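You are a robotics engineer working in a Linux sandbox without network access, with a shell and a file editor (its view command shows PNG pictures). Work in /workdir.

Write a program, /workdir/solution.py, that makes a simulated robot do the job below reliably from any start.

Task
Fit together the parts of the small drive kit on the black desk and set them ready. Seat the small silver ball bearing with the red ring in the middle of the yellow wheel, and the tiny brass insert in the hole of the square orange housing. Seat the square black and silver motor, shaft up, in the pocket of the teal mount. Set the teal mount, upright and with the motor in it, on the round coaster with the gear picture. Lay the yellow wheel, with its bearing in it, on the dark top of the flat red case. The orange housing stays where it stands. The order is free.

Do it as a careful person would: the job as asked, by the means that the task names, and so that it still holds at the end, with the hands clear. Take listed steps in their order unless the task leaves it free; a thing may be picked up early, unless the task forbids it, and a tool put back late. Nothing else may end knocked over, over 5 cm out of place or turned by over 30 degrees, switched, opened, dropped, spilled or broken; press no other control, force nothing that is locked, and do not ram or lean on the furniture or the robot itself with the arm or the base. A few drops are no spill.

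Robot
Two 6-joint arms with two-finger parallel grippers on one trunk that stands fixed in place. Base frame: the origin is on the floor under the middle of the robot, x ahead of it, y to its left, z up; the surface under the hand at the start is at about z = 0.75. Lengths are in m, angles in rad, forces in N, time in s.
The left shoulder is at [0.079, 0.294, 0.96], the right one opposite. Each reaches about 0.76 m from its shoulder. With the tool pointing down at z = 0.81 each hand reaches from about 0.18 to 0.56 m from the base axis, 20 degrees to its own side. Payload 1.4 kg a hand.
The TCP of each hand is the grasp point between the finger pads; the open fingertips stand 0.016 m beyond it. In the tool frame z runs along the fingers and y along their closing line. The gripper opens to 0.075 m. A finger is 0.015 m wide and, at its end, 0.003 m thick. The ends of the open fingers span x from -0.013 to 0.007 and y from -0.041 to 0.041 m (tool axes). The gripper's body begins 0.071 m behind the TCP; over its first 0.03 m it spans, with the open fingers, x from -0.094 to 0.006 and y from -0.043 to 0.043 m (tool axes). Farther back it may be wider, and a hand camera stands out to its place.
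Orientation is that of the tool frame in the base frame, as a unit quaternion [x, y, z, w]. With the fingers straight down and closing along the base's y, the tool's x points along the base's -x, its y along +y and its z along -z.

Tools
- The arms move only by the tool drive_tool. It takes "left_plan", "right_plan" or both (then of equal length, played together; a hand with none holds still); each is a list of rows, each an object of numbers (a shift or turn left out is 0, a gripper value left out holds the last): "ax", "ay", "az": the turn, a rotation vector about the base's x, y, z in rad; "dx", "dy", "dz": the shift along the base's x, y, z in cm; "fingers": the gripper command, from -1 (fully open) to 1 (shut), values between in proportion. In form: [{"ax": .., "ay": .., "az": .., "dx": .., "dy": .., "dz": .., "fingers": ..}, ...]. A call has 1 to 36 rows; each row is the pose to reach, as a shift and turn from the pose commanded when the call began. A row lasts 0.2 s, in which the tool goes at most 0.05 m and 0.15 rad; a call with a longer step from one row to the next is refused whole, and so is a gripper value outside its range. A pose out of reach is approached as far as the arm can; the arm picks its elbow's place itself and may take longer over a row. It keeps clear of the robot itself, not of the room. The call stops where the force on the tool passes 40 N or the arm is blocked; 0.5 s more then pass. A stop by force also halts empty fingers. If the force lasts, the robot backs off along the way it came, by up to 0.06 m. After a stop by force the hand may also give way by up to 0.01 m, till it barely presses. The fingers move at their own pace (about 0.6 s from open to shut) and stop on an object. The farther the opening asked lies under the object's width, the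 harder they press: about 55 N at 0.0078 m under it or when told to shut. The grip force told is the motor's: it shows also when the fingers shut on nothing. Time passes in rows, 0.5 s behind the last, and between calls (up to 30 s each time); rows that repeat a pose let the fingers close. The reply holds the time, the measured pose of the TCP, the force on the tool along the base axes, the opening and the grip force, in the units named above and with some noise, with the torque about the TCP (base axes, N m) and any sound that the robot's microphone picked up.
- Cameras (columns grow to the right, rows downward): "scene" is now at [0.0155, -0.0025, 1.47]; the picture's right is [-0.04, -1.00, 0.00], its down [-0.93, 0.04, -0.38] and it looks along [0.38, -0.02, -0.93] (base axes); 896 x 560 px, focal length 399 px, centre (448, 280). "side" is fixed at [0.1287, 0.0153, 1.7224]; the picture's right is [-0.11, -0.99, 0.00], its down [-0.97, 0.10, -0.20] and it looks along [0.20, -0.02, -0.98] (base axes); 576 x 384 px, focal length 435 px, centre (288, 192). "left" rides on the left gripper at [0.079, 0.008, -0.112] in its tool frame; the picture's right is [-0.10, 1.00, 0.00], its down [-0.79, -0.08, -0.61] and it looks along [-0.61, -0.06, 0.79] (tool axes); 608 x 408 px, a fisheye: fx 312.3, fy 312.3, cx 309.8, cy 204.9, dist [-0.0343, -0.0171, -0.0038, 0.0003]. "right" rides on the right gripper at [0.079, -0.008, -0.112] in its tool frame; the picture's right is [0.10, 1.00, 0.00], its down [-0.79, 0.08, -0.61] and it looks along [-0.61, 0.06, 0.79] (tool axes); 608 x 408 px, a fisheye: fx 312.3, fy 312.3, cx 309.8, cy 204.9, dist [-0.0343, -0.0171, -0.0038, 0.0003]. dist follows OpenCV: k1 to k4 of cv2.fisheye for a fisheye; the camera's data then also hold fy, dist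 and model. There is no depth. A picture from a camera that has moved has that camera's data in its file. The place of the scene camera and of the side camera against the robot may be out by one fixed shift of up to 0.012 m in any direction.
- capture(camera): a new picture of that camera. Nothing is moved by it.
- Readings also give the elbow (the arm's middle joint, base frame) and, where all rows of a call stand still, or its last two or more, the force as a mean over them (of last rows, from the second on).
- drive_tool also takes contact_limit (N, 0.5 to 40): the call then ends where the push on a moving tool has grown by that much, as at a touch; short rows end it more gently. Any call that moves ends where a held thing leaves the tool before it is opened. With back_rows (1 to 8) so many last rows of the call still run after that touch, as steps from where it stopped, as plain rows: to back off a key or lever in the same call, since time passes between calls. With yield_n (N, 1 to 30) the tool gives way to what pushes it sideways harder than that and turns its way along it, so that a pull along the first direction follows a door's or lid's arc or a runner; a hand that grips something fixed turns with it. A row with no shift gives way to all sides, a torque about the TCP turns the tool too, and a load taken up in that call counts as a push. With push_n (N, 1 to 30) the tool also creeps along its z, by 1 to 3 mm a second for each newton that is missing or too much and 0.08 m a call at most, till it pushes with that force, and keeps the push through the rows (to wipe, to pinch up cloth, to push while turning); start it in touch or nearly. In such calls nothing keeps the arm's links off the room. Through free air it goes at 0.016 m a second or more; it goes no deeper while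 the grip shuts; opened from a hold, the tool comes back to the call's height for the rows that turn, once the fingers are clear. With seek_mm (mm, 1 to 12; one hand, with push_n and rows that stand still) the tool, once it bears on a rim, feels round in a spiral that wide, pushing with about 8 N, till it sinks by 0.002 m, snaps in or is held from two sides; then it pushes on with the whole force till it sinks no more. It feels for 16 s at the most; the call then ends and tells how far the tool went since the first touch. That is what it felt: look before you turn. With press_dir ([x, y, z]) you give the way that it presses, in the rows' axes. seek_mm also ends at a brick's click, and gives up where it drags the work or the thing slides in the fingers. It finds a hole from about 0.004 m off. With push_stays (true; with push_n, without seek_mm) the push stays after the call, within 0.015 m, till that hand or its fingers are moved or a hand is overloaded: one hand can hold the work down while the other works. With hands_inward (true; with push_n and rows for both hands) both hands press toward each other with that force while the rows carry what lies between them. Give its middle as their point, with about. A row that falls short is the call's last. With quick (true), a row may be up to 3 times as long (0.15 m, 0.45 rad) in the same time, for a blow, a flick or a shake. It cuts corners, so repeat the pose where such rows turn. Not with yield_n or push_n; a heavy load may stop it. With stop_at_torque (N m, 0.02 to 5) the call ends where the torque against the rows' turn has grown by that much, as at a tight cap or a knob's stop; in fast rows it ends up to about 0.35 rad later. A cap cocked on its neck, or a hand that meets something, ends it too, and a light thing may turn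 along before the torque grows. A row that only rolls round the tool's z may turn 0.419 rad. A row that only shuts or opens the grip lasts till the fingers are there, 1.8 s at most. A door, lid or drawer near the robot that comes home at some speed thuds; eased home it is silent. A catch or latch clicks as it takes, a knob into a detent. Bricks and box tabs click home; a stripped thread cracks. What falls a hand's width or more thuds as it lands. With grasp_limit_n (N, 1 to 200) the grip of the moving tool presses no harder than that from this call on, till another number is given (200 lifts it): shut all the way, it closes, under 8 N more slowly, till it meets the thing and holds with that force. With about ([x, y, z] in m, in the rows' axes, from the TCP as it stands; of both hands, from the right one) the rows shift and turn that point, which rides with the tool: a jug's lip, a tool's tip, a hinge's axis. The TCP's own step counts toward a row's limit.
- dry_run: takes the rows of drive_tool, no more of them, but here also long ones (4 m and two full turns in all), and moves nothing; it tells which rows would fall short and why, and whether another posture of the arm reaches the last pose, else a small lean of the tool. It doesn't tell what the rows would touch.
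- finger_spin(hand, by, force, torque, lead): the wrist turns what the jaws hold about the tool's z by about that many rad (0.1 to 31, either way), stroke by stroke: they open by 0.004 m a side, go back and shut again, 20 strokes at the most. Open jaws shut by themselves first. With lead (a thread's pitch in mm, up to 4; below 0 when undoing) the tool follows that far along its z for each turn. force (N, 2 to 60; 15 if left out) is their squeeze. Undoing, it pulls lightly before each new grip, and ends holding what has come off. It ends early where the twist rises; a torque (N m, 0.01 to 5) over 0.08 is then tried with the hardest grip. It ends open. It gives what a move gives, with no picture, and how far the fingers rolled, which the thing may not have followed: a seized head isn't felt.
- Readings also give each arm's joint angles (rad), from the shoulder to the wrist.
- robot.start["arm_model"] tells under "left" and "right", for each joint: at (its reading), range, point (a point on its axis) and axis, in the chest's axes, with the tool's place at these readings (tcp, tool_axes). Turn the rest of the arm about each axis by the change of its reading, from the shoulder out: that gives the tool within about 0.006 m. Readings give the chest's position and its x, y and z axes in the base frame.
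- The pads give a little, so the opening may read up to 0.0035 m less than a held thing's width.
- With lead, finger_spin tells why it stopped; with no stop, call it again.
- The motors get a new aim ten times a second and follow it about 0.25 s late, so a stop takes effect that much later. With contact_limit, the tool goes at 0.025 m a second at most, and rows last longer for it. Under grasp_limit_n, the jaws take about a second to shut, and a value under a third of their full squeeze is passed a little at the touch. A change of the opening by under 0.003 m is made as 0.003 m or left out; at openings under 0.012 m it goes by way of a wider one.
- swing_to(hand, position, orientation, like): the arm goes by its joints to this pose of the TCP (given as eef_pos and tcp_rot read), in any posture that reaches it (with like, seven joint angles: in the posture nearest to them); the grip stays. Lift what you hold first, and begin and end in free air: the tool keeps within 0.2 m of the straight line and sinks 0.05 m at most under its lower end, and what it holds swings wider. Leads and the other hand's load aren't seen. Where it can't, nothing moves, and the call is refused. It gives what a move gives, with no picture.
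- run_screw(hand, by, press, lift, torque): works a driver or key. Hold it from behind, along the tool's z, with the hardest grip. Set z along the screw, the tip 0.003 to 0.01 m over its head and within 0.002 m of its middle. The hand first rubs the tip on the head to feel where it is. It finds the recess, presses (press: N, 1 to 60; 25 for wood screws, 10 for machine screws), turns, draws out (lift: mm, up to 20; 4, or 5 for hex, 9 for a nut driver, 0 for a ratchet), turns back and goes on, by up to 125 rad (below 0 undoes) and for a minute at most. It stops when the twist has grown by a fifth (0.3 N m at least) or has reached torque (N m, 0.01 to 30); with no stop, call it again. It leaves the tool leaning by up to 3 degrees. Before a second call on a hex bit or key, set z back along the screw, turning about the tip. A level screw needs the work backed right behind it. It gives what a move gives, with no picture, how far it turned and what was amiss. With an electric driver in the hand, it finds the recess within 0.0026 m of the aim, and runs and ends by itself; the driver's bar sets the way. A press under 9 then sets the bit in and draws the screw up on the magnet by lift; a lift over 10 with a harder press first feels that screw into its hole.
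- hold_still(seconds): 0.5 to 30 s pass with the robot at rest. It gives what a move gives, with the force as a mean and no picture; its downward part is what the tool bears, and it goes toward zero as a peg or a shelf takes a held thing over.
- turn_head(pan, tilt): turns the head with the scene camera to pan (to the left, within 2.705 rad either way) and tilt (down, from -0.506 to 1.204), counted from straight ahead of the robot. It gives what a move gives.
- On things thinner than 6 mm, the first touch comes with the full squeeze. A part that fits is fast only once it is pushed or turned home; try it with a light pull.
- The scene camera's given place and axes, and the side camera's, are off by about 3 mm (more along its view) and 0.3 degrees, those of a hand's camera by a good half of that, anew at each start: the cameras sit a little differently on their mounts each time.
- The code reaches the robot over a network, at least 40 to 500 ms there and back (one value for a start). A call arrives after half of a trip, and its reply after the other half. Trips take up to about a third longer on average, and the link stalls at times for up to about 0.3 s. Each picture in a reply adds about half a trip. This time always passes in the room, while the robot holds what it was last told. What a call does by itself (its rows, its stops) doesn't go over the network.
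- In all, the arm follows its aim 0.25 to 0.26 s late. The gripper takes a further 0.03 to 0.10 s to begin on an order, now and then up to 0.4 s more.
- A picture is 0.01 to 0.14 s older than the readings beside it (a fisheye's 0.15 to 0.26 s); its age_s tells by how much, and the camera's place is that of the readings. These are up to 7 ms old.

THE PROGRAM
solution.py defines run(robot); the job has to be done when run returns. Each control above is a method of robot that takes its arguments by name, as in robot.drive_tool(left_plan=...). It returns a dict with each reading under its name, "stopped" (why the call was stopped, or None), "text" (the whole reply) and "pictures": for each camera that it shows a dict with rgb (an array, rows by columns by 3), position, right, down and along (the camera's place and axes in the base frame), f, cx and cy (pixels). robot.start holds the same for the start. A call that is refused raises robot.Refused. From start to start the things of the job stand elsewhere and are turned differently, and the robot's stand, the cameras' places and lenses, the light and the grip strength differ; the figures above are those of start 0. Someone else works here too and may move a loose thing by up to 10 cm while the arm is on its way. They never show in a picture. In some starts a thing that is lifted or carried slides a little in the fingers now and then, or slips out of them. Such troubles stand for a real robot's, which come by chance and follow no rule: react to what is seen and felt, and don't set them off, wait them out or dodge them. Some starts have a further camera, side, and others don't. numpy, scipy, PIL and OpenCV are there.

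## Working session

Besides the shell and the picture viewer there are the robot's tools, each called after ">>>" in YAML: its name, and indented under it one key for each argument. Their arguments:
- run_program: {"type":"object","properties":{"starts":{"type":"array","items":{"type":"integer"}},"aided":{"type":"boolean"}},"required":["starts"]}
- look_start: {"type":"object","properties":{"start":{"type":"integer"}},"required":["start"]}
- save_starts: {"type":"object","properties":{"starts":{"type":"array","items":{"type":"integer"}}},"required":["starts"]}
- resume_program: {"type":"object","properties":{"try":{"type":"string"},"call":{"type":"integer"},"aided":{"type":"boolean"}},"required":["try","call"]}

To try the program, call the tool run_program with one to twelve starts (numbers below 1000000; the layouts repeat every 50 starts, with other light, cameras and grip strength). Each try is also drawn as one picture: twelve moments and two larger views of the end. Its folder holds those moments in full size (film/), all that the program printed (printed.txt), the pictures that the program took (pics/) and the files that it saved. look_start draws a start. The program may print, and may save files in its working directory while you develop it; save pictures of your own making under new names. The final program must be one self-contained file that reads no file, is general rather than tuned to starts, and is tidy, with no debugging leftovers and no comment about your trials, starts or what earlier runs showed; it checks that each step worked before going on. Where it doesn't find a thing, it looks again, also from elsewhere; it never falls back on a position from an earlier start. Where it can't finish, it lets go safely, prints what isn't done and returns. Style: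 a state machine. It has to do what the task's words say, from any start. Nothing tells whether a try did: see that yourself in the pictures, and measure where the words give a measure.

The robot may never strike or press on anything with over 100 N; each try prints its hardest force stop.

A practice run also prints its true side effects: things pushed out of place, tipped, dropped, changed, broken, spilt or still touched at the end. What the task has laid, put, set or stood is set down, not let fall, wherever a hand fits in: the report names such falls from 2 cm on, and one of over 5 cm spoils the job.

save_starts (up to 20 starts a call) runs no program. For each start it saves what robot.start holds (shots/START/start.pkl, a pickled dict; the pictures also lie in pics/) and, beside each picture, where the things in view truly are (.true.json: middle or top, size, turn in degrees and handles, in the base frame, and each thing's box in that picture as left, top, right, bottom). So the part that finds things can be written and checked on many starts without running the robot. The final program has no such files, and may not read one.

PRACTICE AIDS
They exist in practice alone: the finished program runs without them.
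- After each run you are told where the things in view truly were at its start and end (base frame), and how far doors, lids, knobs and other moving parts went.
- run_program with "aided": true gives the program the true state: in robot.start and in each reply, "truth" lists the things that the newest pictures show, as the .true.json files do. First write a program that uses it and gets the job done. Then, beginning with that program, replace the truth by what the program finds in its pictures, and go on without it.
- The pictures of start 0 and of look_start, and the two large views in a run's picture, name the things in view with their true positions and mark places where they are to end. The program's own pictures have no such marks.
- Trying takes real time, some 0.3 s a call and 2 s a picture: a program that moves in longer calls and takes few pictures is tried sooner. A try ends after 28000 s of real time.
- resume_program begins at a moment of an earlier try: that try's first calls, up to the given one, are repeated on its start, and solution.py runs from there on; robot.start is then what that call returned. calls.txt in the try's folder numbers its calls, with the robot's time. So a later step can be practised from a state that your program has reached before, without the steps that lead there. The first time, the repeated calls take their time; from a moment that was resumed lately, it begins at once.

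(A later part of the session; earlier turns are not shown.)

```bash
cd /workdir && cat src/a_*.py src/b_*.py
```

```text
"""Fits the drive kit together and sets it ready.

The head camera finds the things. A Kalman filter matches edge models of them to every
picture and so learns where they are, where the hands truly are and how a part sits in the
fingers. A state machine (class Job) takes each part to its place and checks every step.
"""
import contextlib
import math
from collections import namedtuple

import cv2
import numpy as np
from scipy.ndimage import gaussian_filter1d
from scipy.spatial import ConvexHull
from scipy.spatial.transform import Rotation

MM = 0.001
DESK = 0.75
HOVER = 92 * MM
UP = np.array([0.0, 0.0, 1.0])
SIDES = ("left", "right")


# ------------------------------------------------------------------------------ geometry

def skew(v):
    return np.array([[0, -v[2], v[1]], [v[2], 0, -v[0]], [-v[1], v[0], 0]])


def unit(vectors):
    return vectors / (np.linalg.norm(vectors, axis=-1, keepdims=True) + 1e-12)


def turn(vector):
    return Rotation.from_rotvec(vector).as_matrix()


def turn_between(a, b):
    """The rotation vector that takes pose a to pose b, in base axes."""
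    return Rotation.from_matrix(b[..., :3, :3] @ np.swapaxes(a[..., :3, :3], -1, -2)).as_rotvec()


def frame(rotation, place):
    """4x4 poses from rotations and places."""
    rotation, place = np.asarray(rotation), np.asarray(place)
    pose = np.zeros(np.broadcast(rotation[..., 0, 0], place[..., 0]).shape + (4, 4))
    pose[..., :3, :3], pose[..., :3, 3], pose[..., 3, 3] = rotation, place, 1
    return pose


def upright(place, yaw=0.0):
    return frame(turn(np.multiply.outer(yaw, UP)), place)


def shifted(pose, shift):
    return frame(pose[..., :3, :3], pose[..., :3, 3] + shift)


def mapped(pose, points):
    return points @ np.swapaxes(pose[..., :3, :3], -1, -2) + pose[..., None, :3, 3]


def yaw_of(pose):
    """The turn about the vertical of a thing, or the heading of a hand."""
    return math.atan2(-pose[0, 1], pose[1, 1])


def wrapped(angle, period=2 * math.pi):
    return (angle + period / 2) % period - period / 2


def tool_axes(heading, tilt):
    """Fingers down, their tips swung forward by tilt about the level closing line."""
    return turn(np.multiply.outer(heading, UP)) @ turn([0, -tilt, 0]) @ np.diag([-1.0, 1.0, -1.0])


def between(a, b, count):
    """Poses on the straight way from a to b, with b as the last."""
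    share = np.arange(1, count + 1)[:, None] / count
    return frame(turn(share * turn_between(a, b)) @ a[:3, :3], a[:3, 3] + share * (b - a)[:3, 3])


def circle(radius, count=32, centre=(0, 0)):
    """An outline as points (mm) and outward normals."""
    angles = (np.arange(count) + 0.5) * 2 * math.pi / count
    normals = np.c_[np.cos(angles), np.sin(angles)]
    return normals * radius + centre, normals


def rectangle(half_x, half_y, count=8, corner=3):
    points, normals = [], []
    for out, half, nx, ny in ((half_x, half_y, 1, 0), (half_y, half_x, 0, 1),
                              (half_x, half_y, -1, 0), (half_y, half_x, 0, -1)):
        along = np.linspace(corner - half, half - corner, count)
        points.append(np.c_[nx * out - ny * along, ny * out + nx * along])
        normals.append(np.tile([float(nx), float(ny)], (count, 1)))
    return np.vstack(points), np.vstack(normals)


def joined(outlines):
    return tuple(np.vstack(column) for column in zip(*outlines))


def raised(outline, height):
    return np.c_[outline[0], np.full(len(outline[0]), height)] * MM


class Solid:
    """The convex hull of some corners."""

    def __init__(self, corners):
        self.corners = corners
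        planes = np.unique(ConvexHull(corners).equations.round(7), axis=0)
        self.normals, self.offsets = planes[:, :3].T, -planes[:, 3]

    def distance(self, pose, points):
        return ((points - pose[:3, 3]) @ pose[:3, :3] @ self.normals - self.offsets).max(-1)

    def entry(self, pose, eye, points, margin):
        """Where rays from the eye (0) through the points (1) enter it; inf if they miss."""
        origin = (eye - pose[:3, 3]) @ pose[:3, :3]
        rate = (points - eye) @ pose[:3, :3] @ self.normals
        share = (self.offsets + margin - origin @ self.normals) / np.where(np.abs(rate) < 1e-12, 1e-12, rate)
        first, last = np.where(rate < 0, share, 0).max(1), np.where(rate >= 0, share, 9).min(1)
        return np.where(first < last, first, np.inf)


def prism(outline, bottom, top):
    return Solid(np.vstack([raised(outline, bottom), raised(outline, top)]))


# ---------------------------------------------------------------------------- the things

CHANNELS = {"yellow": (0.5, 0.5, -1), "orange": (1, 0, -1), "teal": (-1, 0.5, 0.5),
            "red": (1, -0.5, -0.5), "grey": (0.33, 0.34, 0.33), "warm": (0.7, 0.3, 0), "rust": (1, -1, 0)}
FAR, ALL, NEAR = -1, 0, 1

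# An edge is a level outline (mm). Its inside is brighter (sign 1), darker (-1) or either
# (0) in its channel. It shows on the side far from the camera, on the near side or all round. It counts
# "always", from "close" by or from "afar", while the thing is "empty", or while it is "apart"
# from its host or "at" it, since bare metal mirrors what is round it.
Edge = namedtuple("Edge", "outline height channel sign side when", defaults=("always",))


class Shape:
    """A thing's model: convex solids, edges, a patch of known colour and its symmetry.

    The plainer a thing is, the more a search insists on bare surface round it.
    """

    CANDIDATES = 8

    def __init__(self, solids, edges, patch, colour, period=0.0, plainness=0.4):
        self.solids = [prism(*body) for body in solids]
        self.base = raised(solids[0][0], 0)
        self.radius = np.hypot(*self.base[:, :2].T).max()
        self.top = patch[1] * MM
        self.patch = raised(*patch)
        self.colour = unit(np.array(colour))
        self.period, self.plainness = period, plainness
        self.edges = edges
        self.points = np.vstack([raised(edge.outline, edge.height) for edge in edges])
        self.normals = np.pad(np.vstack([edge.outline[1] for edge in edges]), ((0, 0), (0, 1)))
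        self.group = np.repeat(np.arange(len(edges)), [len(edge.outline[0]) for edge in edges])
        self.channel, self.sign, self.side, self.when = (
            np.array(column)[self.group] for column in list(zip(*edges))[2:])

    def spots(self, above, pitch):
        """How much the thing seems to be at each place of a picture from straight above; under 0 if not."""
        width = 0.6 * self.radius / pitch
        return cv2.GaussianBlur(above, (0, 0), width) - cv2.GaussianBlur(above, (0, 0), 2 * width) - 1

    def likeness(self, view, pose):
        """How well the picture's colours agree with the thing at this pose (0 to 1)."""
        colours = view.colours(mapped(pose, self.patch))
        angles = np.arccos(np.minimum(unit(colours) @ self.colour, 1))
        return 1 / (1 + (np.quantile(angles, 0.4) / 0.3) ** 4)


class Motor(Shape):
    """It has no colour to go by, but an even top with a shaft in it, and black sides."""

    CANDIDATES = 24

    def spots(self, above, pitch):
        shade = np.log(cv2.GaussianBlur(above, (0, 0), 0.5) + 10)
        slope = np.hypot(cv2.Sobel(shade, -1, 1, 0), cv2.Sobel(shade, -1, 0, 1))
        radii = np.hypot(*np.mgrid[-15:16, -15:16]) * pitch / MM
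        rings = [(radii >= inner) & (radii <= outer) for inner, outer in ((20, 26), (12, 17), (0, 8))]
        kernel = sum(weight * ring / ring.sum() for weight, ring in zip((1, -1, 0.5), rings))
        return cv2.filter2D(slope / (slope + 0.24), -1, kernel) - 0.3

    def likeness(self, view, pose):
        def shades(points):
            return np.log(view.colours(mapped(pose, points)).mean(-1) + 10)

        top = shades(self.patch)
        uneven = np.quantile(np.abs(top - np.median(top)), 0.75)
        facing = MOTOR_SIDES[1] @ pose[:3, :2].T @ unit(view.eye - pose[:3, 3]) > 0.15
        side = min(np.median(shades(raised(MOTOR_SIDES, height)[facing])) for height in (18, 27)) if facing.any() else 0
        black = 1 / (1 + math.exp(5 * (side - np.median(top) + 0.65))) if facing.any() else 0.7
        return super().likeness(view, pose) * black / (1 + (uneven / 0.4) ** 4)


def box(half_x, half_y):
    return rectangle(half_x, half_y, 7, 0)


MOTOR_SIDES = rectangle(21.1, 21.1, 10, 5)
SCREW_HOLES = joined([circle(1.15, 5, (x, y)) for x in (-15.5, 15.5) for y in (-15.5, 15.5)])

SHAPES = {
    "coaster": Shape(
        [(circle(50, 16), 0, 8)],
        [Edge(circle(49.9, 40), 8.2, "grey", 1, FAR), Edge(circle(44.4, 40), 7.8, "grey", -1, ALL)],
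        (circle(47, 16), 8), (1, 0.97, 1), plainness=1),
    "mount": Shape(
        [(box(45, 28), 0, 4), (box(28, 28), 4, 25)],
        [Edge(rectangle(27.85, 27.85), 24.7, "teal", 1, FAR),
         Edge(rectangle(44.8, 27.8, 12), 3.0, "teal", 1, FAR),
         Edge(rectangle(44.9, 28, 12), 1.6, "teal", 1, NEAR),
         Edge(rectangle(22.9, 22.9), 24.3, "teal", -1, ALL)],
        (rectangle(25.5, 25.5, 4), 25), (0.2, 1, 1), math.pi),
    "wheel": Shape(
        [(circle(22, 16), 0, 16)],
        [Edge(circle(22.1), 15.9, "yellow", 1, FAR), Edge(circle(21.7), 0, "yellow", 1, NEAR),
         Edge(circle(11.85, 24), 16, "warm", -1, ALL, "empty")],
        (circle(17, 12), 16), (1, 0.92, 0.17)),
    "housing": Shape(
        [(box(25, 25), 0, 20), (circle(11, 16), 20, 23.5)],
        [Edge(rectangle(25.27, 25.27), 20, "orange", 1, FAR),
         Edge(rectangle(25.06, 25.06), -0.2, "orange", 1, NEAR),
         Edge(circle(5.68, 20), 23.4, "warm", -1, ALL, "empty")],
        (rectangle(18, 18, 4), 20), (1, 0.5, 0.17), math.pi / 2),
    "case": Shape(
        [(box(62, 35), 0, 20)],
        [Edge(rectangle(62.9, 35.4, 8, 15), 16.3, "red", 1, FAR),
         Edge(rectangle(62.5, 34.9, 8, 15), 2.5, "red", 1, NEAR),
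         Edge(rectangle(52.6, 26, 8, 12), 20.8, "red", -1, ALL)],
        (rectangle(57, 30, 4, 15), 19), (1, 0.25, 0.25), math.pi),
    "motor": Motor(
        [(box(21, 21), 0, 34.4), (box(17, 17), 34.4, 38), (circle(2.5, 8), 38, 60)],
        [Edge(MOTOR_SIDES, 34.7, "grey", 1, ALL, "afar"), Edge(MOTOR_SIDES, 34.7, "grey", 0, ALL, "close"),
         Edge(MOTOR_SIDES, 6.7, "grey", -1, NEAR, "close"), Edge(MOTOR_SIDES, 2.6, "grey", 1, NEAR, "close"),
         Edge(circle(11, 28), 38, "grey", 0, NEAR, "close"), Edge(SCREW_HOLES, 38.7, "grey", -1, ALL, "close")],
        (circle(15, 32), 38), (1, 1, 1), math.pi / 2, plainness=0.6),
    "bearing": Shape(
        [(circle(11, 16), 0, 7)],
        [Edge(circle(8.6, 24), 6.8, "red", 1, ALL), Edge(circle(5.65, 16), 6.8, "red", -1, ALL, "close"),
         Edge(circle(11.1, 24), 6.9, "grey", 1, ALL, "apart"), Edge(circle(3.55, 12), 6.9, "grey", -1, ALL, "apart"),
         Edge(circle(10.9, 24), 6.9, "yellow", -1, ALL, "at")],
        (circle(7.1, 12), 7), (1, 0.5, 0.5), plainness=3),
    "insert": Shape(
        [(circle(4.4, 16), 0, 9)],
        [Edge(circle(4.6, 20), 8.7, "orange", 1, ALL, "apart"), Edge(circle(4.4, 28), 8.9, "rust", -1, ALL, "at")],
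        (circle(3, 8), 9), (1, 0.75, 0.35), plainness=3),
}

# How a part is gripped: its width, the height of the fingertips over its foot and how far that
# may be off, and its weight (N).
Grip = namedtuple("Grip", "width tips leeway weight")
GRIPS = {"insert": Grip(9 * MM, 4.3 * MM, 1.5 * MM, 0.0), "bearing": Grip(22 * MM, 4 * MM, 1.3 * MM, 0.1),
         "motor": Grip(42 * MM, 23 * MM, 3 * MM, 2.5), "wheel": Grip(44 * MM, 4 * MM, 3.5 * MM, 0.3),
         "mount": Grip(56 * MM, 9 * MM, 3 * MM, 0.4)}

# Where a part goes: the heights of the host's mouth and seat and how far off it may come down.
# A step without a host takes the part to a spot on the desk.
Step = namedtuple("Step", "part host mouth seat play spot", defaults=((0, 0, 0),))
STEPS = (Step("insert", "housing", 23.5 * MM, 20 * MM, 0.9 * MM),
         Step("bearing", "wheel", 16 * MM, 12.5 * MM, 0.7 * MM),
         Step("motor", "mount", 25 * MM, 5 * MM, 1.2 * MM),
         Step("wheel", "case", 20 * MM, 20 * MM, 3 * MM),
         Step("mount", "coaster", 8 * MM, 8 * MM, 3 * MM))
GOALS = {step[:2]: step for step in STEPS}
HOSTS = {step.part: step.host for step in STEPS if step.seat < step.mouth}


# ------------------------------------------------------------------------------ the hand

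OPEN = 75 * MM
TIP = np.array([1.5, 0, 16]) * MM
TIP_HALF = 5.5 * MM
CAMERA_PLACES = {"left": MM * np.array([79, 7.8, -112.3]), "right": MM * np.array([79, -7.8, -112.3])}

# One finger in the tool frame (mm), y counted from its pad.
FINGER_OUTLINE = MM * np.array([
    (-7.4, 0, 12.2), (-11.4, 0, 8.2), (-16.2, 0, 2.2), (-21.7, 0, -5.8), (-27, 0, -13.8),
    (-31.9, 0, -21.8), (-37, 0, -29.8), (-43.6, 0, -37.8), (7.4, 1.4, 12.2), (7.4, 2.7, 8.2),
    (7.4, 3.8, 2.2), (7.4, 5.2, -5.8), (7.4, 6.8, -13.8), (7.4, 10, -21.8), (7.4, 13.3, -29.8),
    (7.4, 16.6, -37.8), (7.4, 20, -45.8), (3.4, 0, 14.5), (-0.6, 0, 14.8)])
FINGER_SKIN = MM * np.array([
    (x, y, z) for z, back, thick in ((16, -4, 3), (8, -11, 4), (0, -18, 5), (-10, -25, 6), (-22, -32, 10),
                                     (-34, -41, 15), (-46, -50, 20), (-60, -60, 22))
    for x in np.linspace(back, 7.4, 2 + (7 - back) // 12) for y in (0, thick)])
FINGER_SOLIDS = [Solid(FINGER_SKIN * [1, sign, 1]) for sign in (1, -1)]
PALM_SOLID = Solid(MM * np.array([(x, y, z) for x in (-94, 8) for y in (-50, 50) for z in (-62, -140)]))

# Balls (x, y, z, radius) that cover the gripper's body, the wrist and the camera on its stalk.
HAND_BALLS = MM * np.array(
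    [(x, y, -86, 16) for x in (-80, -56, -32, -8) for y in (-36, -12, 12, 36)]
    + [(-44, 0, -130, 48), (-44, 0, -186, 48), (85, 0, -120, 28), (55, 0, -120, 14), (28, 0, -120, 14)])
CUBE = np.array([(x, y, z) for x in (-1, 1) for y in (-1, 1) for z in (-1, 1)])
HAND_SOLID = Solid((HAND_BALLS[:, None, :3] + HAND_BALLS[:, None, 3:] * CUBE).reshape(-1, 3))


def both_fingers(points, opening):
    one = points + [0, opening / 2, 0]
    return np.vstack([one, one * [1, -1, 1]])
```

```bash
cd /workdir && cat src/c_*.py src/d_*.py
```

```text
# ------------------------------------------------------------------------------ pictures

Outline = namedtuple("Outline", "index points pixels normals share")
STEEP = math.sin(math.radians(33))


class View:
    """One picture with its lens. pose is the best guess of the camera's true pose."""

    BORDER = 130

    def __init__(self, camera, picture):
        self.camera = camera
        self.rgb = picture["rgb"].astype(np.float32)
        self.size = np.array(self.rgb.shape[1::-1])
        axes = Rotation.from_matrix(np.array([picture[key] for key in ("right", "down", "along")]).T)
        self.told = self.pose = frame(axes.as_matrix(), picture["position"])
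        self.focal = np.array([picture["f"], picture.get("fy", picture["f"])])
        self.centre = np.array([picture["cx"], picture["cy"]]) - 0.5
        self.fisheye = np.r_[1, picture["dist"]][::-1] if picture.get("model") == "fisheye" else None
        self.blocks = []
        self.cache = {}

    @property
    def eye(self):
        return self.pose[:3, 3]

    def image(self, points):
        """Pixels of points given in the camera's frame."""
        if self.fisheye is None:
            return points[..., :2] / np.maximum(points[..., 2:], 1e-3) * self.focal + self.centre
        off = np.hypot(points[..., 0], points[..., 1]) + 1e-12
        angle = np.minimum(np.arctan2(off, points[..., 2]), 1.35)
        bent = angle * np.polyval(self.fisheye, angle ** 2)
        return points[..., :2] * (bent / off)[..., None] * self.focal + self.centre

    def project(self, points):
        return self.image((points - self.eye) @ self.pose[:3, :3])

    def inside(self, pixels):
        ok = ((pixels > 3) & (pixels < self.size - 4)).all(-1)
        return ok if self.fisheye is None else ok & (np.linalg.norm(pixels - self.centre, axis=-1) < 292)

    def jacobian(self, points):
        """Pixels per metre that the points move: (points, 2, 3)."""
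        return np.moveaxis(self.project(points + 1e-5 * np.eye(3)[:, None]) - self.project(points), 0, 2) / 1e-5

    def scale(self, point):
        return self.focal[0] / np.linalg.norm(point - self.eye)

    @staticmethod
    def sample(image, pixels, mode=cv2.INTER_LINEAR):
        pixels = pixels.astype(np.float32)
        return cv2.remap(image, pixels[..., 0], pixels[..., 1], mode, borderMode=cv2.BORDER_REPLICATE)

    def channel(self, name):
        if name not in self.cache:
            self.cache[name] = self.rgb @ np.float32(CHANNELS[name])
        return self.cache[name]

    def directions(self, name, blur):
        """The channel's gradient, squashed to about unit length on a clear edge."""
        if (name, blur) not in self.cache:
            smooth = cv2.GaussianBlur(self.channel(name), (0, 0), blur)
            slope = np.dstack([cv2.Sobel(smooth, -1, 1, 0), cv2.Sobel(smooth, -1, 0, 1)]) / 8
            slope /= np.linalg.norm(slope, axis=2, keepdims=True) + 2.7 / blur
            self.cache[name, blur] = np.pad(slope, ((self.BORDER,) * 2, (self.BORDER,) * 2, (0, 0)))
        return self.cache[name, blur]

    def outline(self, shape, pose, others, conditions):
        """The edge points of a thing at this pose that the picture should show."""
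        points, normals = mapped(pose, shape.points), shape.normals @ pose[:3, :3].T
        sight = unit(self.eye - points)
        rim = shape.side != ALL
        ok = ~rim | ((normals * sight).sum(1) * shape.side > 0.15 * (shape.side == NEAR))
        conditions = ["always", "close" if self.scale(pose[:3, 3]) > 1 / MM else "afar", *conditions]
        ok &= np.isin(shape.when, conditions) & (sight @ pose[:3, 2] > 0.2)
        beside = points + 2 * MM * np.where(rim[:, None], normals, sight)
        for solid in shape.solids:
            hit = solid.entry(pose, self.eye, beside, -0.3 * MM)
            ok &= np.where(shape.side == FAR, np.isinf(hit), hit > 1)
        unhidden = max(1, ok.sum())
        pixels = self.project(points)
        ok &= self.inside(pixels)
        for solid, where in list(others) + self.blocks:
            if ok.any():
                ok[ok] = solid.entry(where, self.eye, points[ok], 0.7 * MM) > 1
        points, normals, pixels = points[ok], normals[ok], pixels[ok]
        along = self.project(points + np.cross(pose[:3, 2], normals) * 1e-4) - pixels
        across = unit(along[:, ::-1] * [-1, 1])
        across *= np.sign(((self.project(points + normals * 1e-4) - pixels) * across).sum(1))[:, None]
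        return Outline(np.flatnonzero(ok), points, pixels, across, ok.sum() / unhidden)

    def slide(self, shape, outline, reach, blur=0.9):
        """The best score (0 to 1) of the outline when slid by up to reach pixels, and that shift."""
        reach = int(min(reach, self.BORDER))
        score = np.zeros((2 * reach + 1, 2 * reach + 1), np.float32)
        corners = np.rint(outline.pixels).astype(int) + self.BORDER - reach
        for (u, v), normal, k in zip(corners, outline.normals.astype(np.float32), outline.index):
            fall = self.directions(shape.channel[k], blur)[v:v + 2 * reach + 1, u:u + 2 * reach + 1] @ -normal
            score += fall * int(shape.sign[k]) if shape.sign[k] else np.abs(fall)
        _, best, _, place = cv2.minMaxLoc(score)
        return best / len(corners), np.array(place) - reach

    def edges(self, shape, outline, reach):
        """How far along its normal each point's edge lies (pixels), and how strong it is."""
        steps = np.arange(-reach - 2.5, reach + 2.51, 0.25)
        lines = outline.pixels[:, None] + outline.normals[:, None] * steps[:, None]
        along = outline.normals[:, None, ::-1] * [-1, 1]
        profile = np.zeros(lines.shape[:2], np.float32)
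        channels = shape.channel[outline.index]
        for name in set(channels):
            own = channels == name
            for aside in (-0.7, 0, 0.7):
                profile[own] += self.sample(self.channel(name), lines[own] + aside * along[own], cv2.INTER_CUBIC) / 3
        fall, sign = -4 * gaussian_filter1d(profile, 2.6, order=1, mode="nearest"), shape.sign[outline.index, None]
        fall = np.where(sign, fall * sign, np.abs(fall))
        middle, steps = fall[:, 1:-1], steps[1:-1]
        peak = (middle > fall[:, :-2]) & (middle >= fall[:, 2:]) & (np.abs(steps) <= reach) & (middle > 2.5)
        merit = peak * np.sqrt(np.abs(middle)) / (1 + (steps / (0.6 * reach)) ** 2)
        best, found = merit.argmax(1), merit.max(1) > 0
        before, top, after = (fall[np.arange(len(best)), best + k] for k in range(3))
        offset = steps[best] + 0.125 * (before - after) / np.minimum(before - 2 * top + after, -1e-6)
        return offset * found, top * found

    def colours(self, points):
        return self.sample(self.rgb, self.project(points)[None])[0] + 1

    def uncovered(self, others):
        """A mask of the picture without the hand and the other things."""
        mask = self.inside(np.dstack(np.meshgrid(*map(np.arange, self.size)))).astype(np.uint8)
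        for solid, where in others + self.blocks:
            pixels = self.project(mapped(where, solid.corners))
            if self.inside(pixels).any():
                cv2.fillConvexPoly(mask, cv2.convexHull(np.rint(pixels).astype(np.int32)), 0)
        return cv2.erode(mask, np.ones((5, 5)))

    def blobs(self, shape, centre, reach, others):
        """Places on the level of centre, within reach, where a spot of the thing's size stands out.

        Each comes with a merit (0 to 1) that is high where bare surface lies all round it.
        """
        pitch = min(2 * MM, shape.radius / 4)
        steps = np.arange(-reach, reach, pitch)
        grid = np.stack(np.meshgrid(centre[0] + steps, centre[1] + steps, centre[2]), -1)[:, :, 0]
        pixels, mask = self.project(grid + UP * shape.top), self.uncovered(others)
        shown = (self.sample(mask, pixels, cv2.INTER_NEAREST) > 0) & (unit(self.eye - grid)[..., 2] > STEEP)
        if not shown.any():
            return []
        surface = np.median(self.sample(self.rgb, pixels)[shown], axis=0) + 1
        above = self.sample(self.channel(shape.edges[0].channel), pixels)
        above[~shown] = np.median(above[shown])
        spot = shape.spots(above, pitch)
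        peaks = (spot == cv2.dilate(spot, np.ones((7, 7)))) & (spot > 0) & shown
        if not peaks.any():
            return []
        places, ring = grid[peaks], raised(circle(shape.radius / MM + 5, 24), 0)
        beyond = (places - self.eye) @ ring.T > 0
        around = self.project(places[:, None] + ring + beyond[..., None] * UP * shape.top)
        colours, free = self.sample(self.rgb, around), self.sample(mask, around, cv2.INTER_NEAREST)
        gain = colours.sum(-1) / surface.sum()
        plain = (gain < 1.7) & (np.linalg.norm(colours - gain[..., None] * surface, axis=-1) < 16)
        bare = (plain * free).sum(1) / np.maximum(free.sum(1), 6)
        merit = bare ** shape.plainness
        return [(places[k], merit[k]) for k in np.argsort(-spot[peaks] * merit)]

    def contrast(self):
        smooth = cv2.GaussianBlur(np.log(self.rgb + 10), (0, 0), 0.8)
        slope = np.sqrt((cv2.Sobel(smooth, -1, 1, 0) ** 2 + cv2.Sobel(smooth, -1, 0, 1) ** 2).mean(2))
        return slope / (slope + 0.5)


# ------------------------------------------------------------------------------ the arms

class Stopped(Exception):
    """A move ended early."""


class Arm:
    """Kinematics and motion of one arm. Joint values are those that the motors read."""

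    JOINTS = [0, 1, 3, 4, 5, 6]
    STIFFNESS = np.array([80, 80, 80, 15, 10, 10.0])
    FRICTION = np.array([3, 11, 5.5, 4, 4.5, 5]) * 1e-3
    STRAIGHT_ELBOW = 0.6

    def __init__(self, robot, side):
        self.robot, self.side = robot, side
        model, chest = robot.start["arm_model"][side], np.array(robot.start["chest position"])
        self.q = self.rest = np.array(model["at"])[self.JOINTS]
        self.low, self.high = np.array(model["range"])[self.JOINTS].T + [[0.01], [-0.01]]
        self.low[2] = max(self.low[2], self.STRAIGHT_ELBOW)
        self.pivots = np.array(model["point"])[self.JOINTS] + chest
        self.axes = unit(np.array(model["axis"])[self.JOINTS])
        self.twists = [np.block([[skew(axis), np.cross(pivot, axis)[:, None]], [np.zeros((1, 4))]])
                       for axis, pivot in zip(self.axes, self.pivots)]
        self.home = frame(Rotation.from_matrix(np.array(model["tool_axes"]).T).as_matrix(), model["tcp"] + chest)
        self.aim = self.home
        self.load = 0.0
        self.opening = robot.start[side + "_gripper_width"]
        told = View(side, robot.start["pictures"][side]).told
        self.mount = frame(self.home[:3, :3].T @ told[:3, :3], CAMERA_PLACES[side])
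        self.camera_bias = (told - self.home @ self.mount)[:3, 3]
        self.finger_shift = np.zeros(3)
        self.finger_views = []

    def forward(self, q):
        """Tool poses, Jacobians and joint places for one or many postures."""
        pose = np.broadcast_to(np.eye(4), q.shape[:-1] + (4, 4))
        pivots, axes = [], []
        for k, twist in enumerate(self.twists):
            pivots.append(pose[..., :3, :3] @ self.pivots[k] + pose[..., :3, 3])
            axes.append(pose[..., :3, :3] @ self.axes[k])
            angle = (q[..., k] - self.rest[k])[..., None, None]
            pose = pose @ (np.eye(4) + np.sin(angle) * twist + (1 - np.cos(angle)) * (twist @ twist))
        pose, pivots, axes = pose @ self.home, np.stack(pivots, -2), np.stack(axes, -2)
        jacobian = np.concatenate([np.cross(axes, pose[..., None, :3, 3] - pivots), axes], -1)
        return pose, np.swapaxes(jacobian, -1, -2), pivots

    def inverse(self, goals, offset=0.0, start=None):
        """The joint values whose sum with offset comes nearest to the goals, and the misses."""
        q = np.broadcast_to(self.rest if start is None else start, goals.shape[:-2] + (6,))
        weight = np.array([1, 1, 1, 0.15, 0.15, 0.15])
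        for _ in range(40):
            pose, jacobian, _ = self.forward(q + offset)
            error = np.concatenate([(goals - pose)[..., :3, 3], turn_between(pose, goals)], -1) * weight
            miss = np.linalg.norm(error, axis=-1)
            rates, damping = np.swapaxes(jacobian, -1, -2) * weight, (1e-6 + 0.05 * miss ** 2)[..., None, None]
            for _ in range(2):
                normal = rates @ np.swapaxes(rates, -1, -2) + damping * np.eye(6)
                step = np.linalg.solve(normal, rates @ error[..., None])[..., 0]
                rates = rates * np.where(step < 0, q > self.low, q < self.high)[..., None]
            longest = np.abs(step).max(-1, keepdims=True)
            if longest.max() < 1e-6:
                break
            q = np.clip(q + step * 0.4 / np.maximum(longest, 0.4), self.low, self.high)
        return q, miss

    def read(self, reply):
        """Takes the joint values from a reply, sharpened by the finer reading of the TCP."""
        q = np.array(reply[self.side + "_joint angles"])[self.JOINTS]
        pose, jacobian, _ = self.forward(q)
        self.q = q + np.linalg.pinv(jacobian[:3]) @ (reply[self.side + "_eef_pos"] - pose[:3, 3])
        self.opening = reply[self.side + "_gripper_width"]

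    def at_rest(self, view):
        """Whether the hand's camera took its picture where the last reading puts it."""
        pose = shifted(view.told, -self.camera_bias) @ np.linalg.inv(self.mount)
        return np.linalg.norm((pose - self.forward(self.q)[0])[:3, 3]) < 1.3 * MM

    def sag(self, q, force):
        """How far the joints give under a downward force at the fingertips."""
        pose, jacobian, _ = self.forward(q)
        rise = jacobian[2] + np.cross(jacobian[3:].T, pose[:3, :3] @ TIP)[:, 2]
        return -force * rise / self.STIFFNESS

    def send(self, aims, opening=None):
        """Drives through commanded poses, in as many rows as the limits of a row need."""
        poses = [self.aim]
        for aim in aims:
            length = max(np.linalg.norm((aim - poses[-1])[:3, 3]) / 0.045,
                         np.linalg.norm(turn_between(poses[-1], aim)) / 0.13)
            poses.extend(between(poses[-1], aim, max(1, math.ceil(length))))
        grip = {} if opening is None else {"fingers": float(np.clip(1 - 2 * opening / OPEN, -1, 1))}
        for first in range(1, len(poses), 36):
            rows = [dict(zip(("dx", "dy", "dz", "ax", "ay", "az"),
                             np.r_[100 * (pose - self.aim)[:3, 3], turn_between(self.aim, pose)].tolist()), **grip)
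                    for pose in poses[first:first + 36]]
            reply = self.robot.drive_tool(**{self.side + "_plan": rows})
            self.read(reply)
            if reply["stopped"]:
                self.aim = self.forward(self.q)[0]
                raise Stopped(reply["stopped"])
            self.aim = poses[first + len(rows) - 1]

    def follow(self, path, opening=None):
        """Moves through postures in free air, each joint commanded ahead by its friction and sag."""
        lead = self.inverse(self.aim, start=self.q)[0] - self.q + self.sag(self.q, self.load)
        lead, last, commands = np.clip(lead, -self.FRICTION, self.FRICTION), self.q, []
        for q in path:
            moving = np.abs(q - last) > 1.5e-3
            lead, last = np.where(moving, np.sign(q - last) * self.FRICTION, lead), np.where(moving, q, last)
            commands.append(q + lead - self.sag(q, self.load))
        self.send(self.forward(np.clip(commands + commands[-1:], self.low, self.high))[0], opening)
        believed = self.inverse(self.aim, start=self.q)[0] + 0.4 * (self.q - path[-1])
        self.aim = self.forward(believed)[0]

    def nudge(self, shift):
        """Shifts the command without turning it, which the joints follow most finely."""
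        count = 2 + int(np.linalg.norm(shift) / (4 * MM))
        goal = shifted(self.aim, shift)
        self.send([*between(self.aim, goal, count), goal])

    def grip(self, opening):
        self.send([self.aim] * 2, opening)

    def find_fingers(self, view):
        """Measures where the wide open fingers truly are against the camera, from their outline."""
        if len(self.finger_views) >= 6 or self.opening < OPEN - 5 * MM:
            return
        self.finger_views.append((view.contrast(), both_fingers(FINGER_OUTLINE, self.opening)))
        to_camera, shift = np.linalg.inv(self.mount), np.zeros(3)
        for pitch, count in ((1 * MM, 8), (0.4 * MM, 3), (0.1 * MM, 4)):
            steps = np.arange(-count, count + 1) * pitch
            trials = shift + np.stack(np.meshgrid(steps, steps, steps), -1).reshape(-1, 3)
            score = sum(view.sample(contrast, view.image(mapped(to_camera, outline + trials[:, None]))).sum(1)
                        for contrast, outline in self.finger_views)
            shift = trials[score.argmax()]
        self.finger_shift = shift
```

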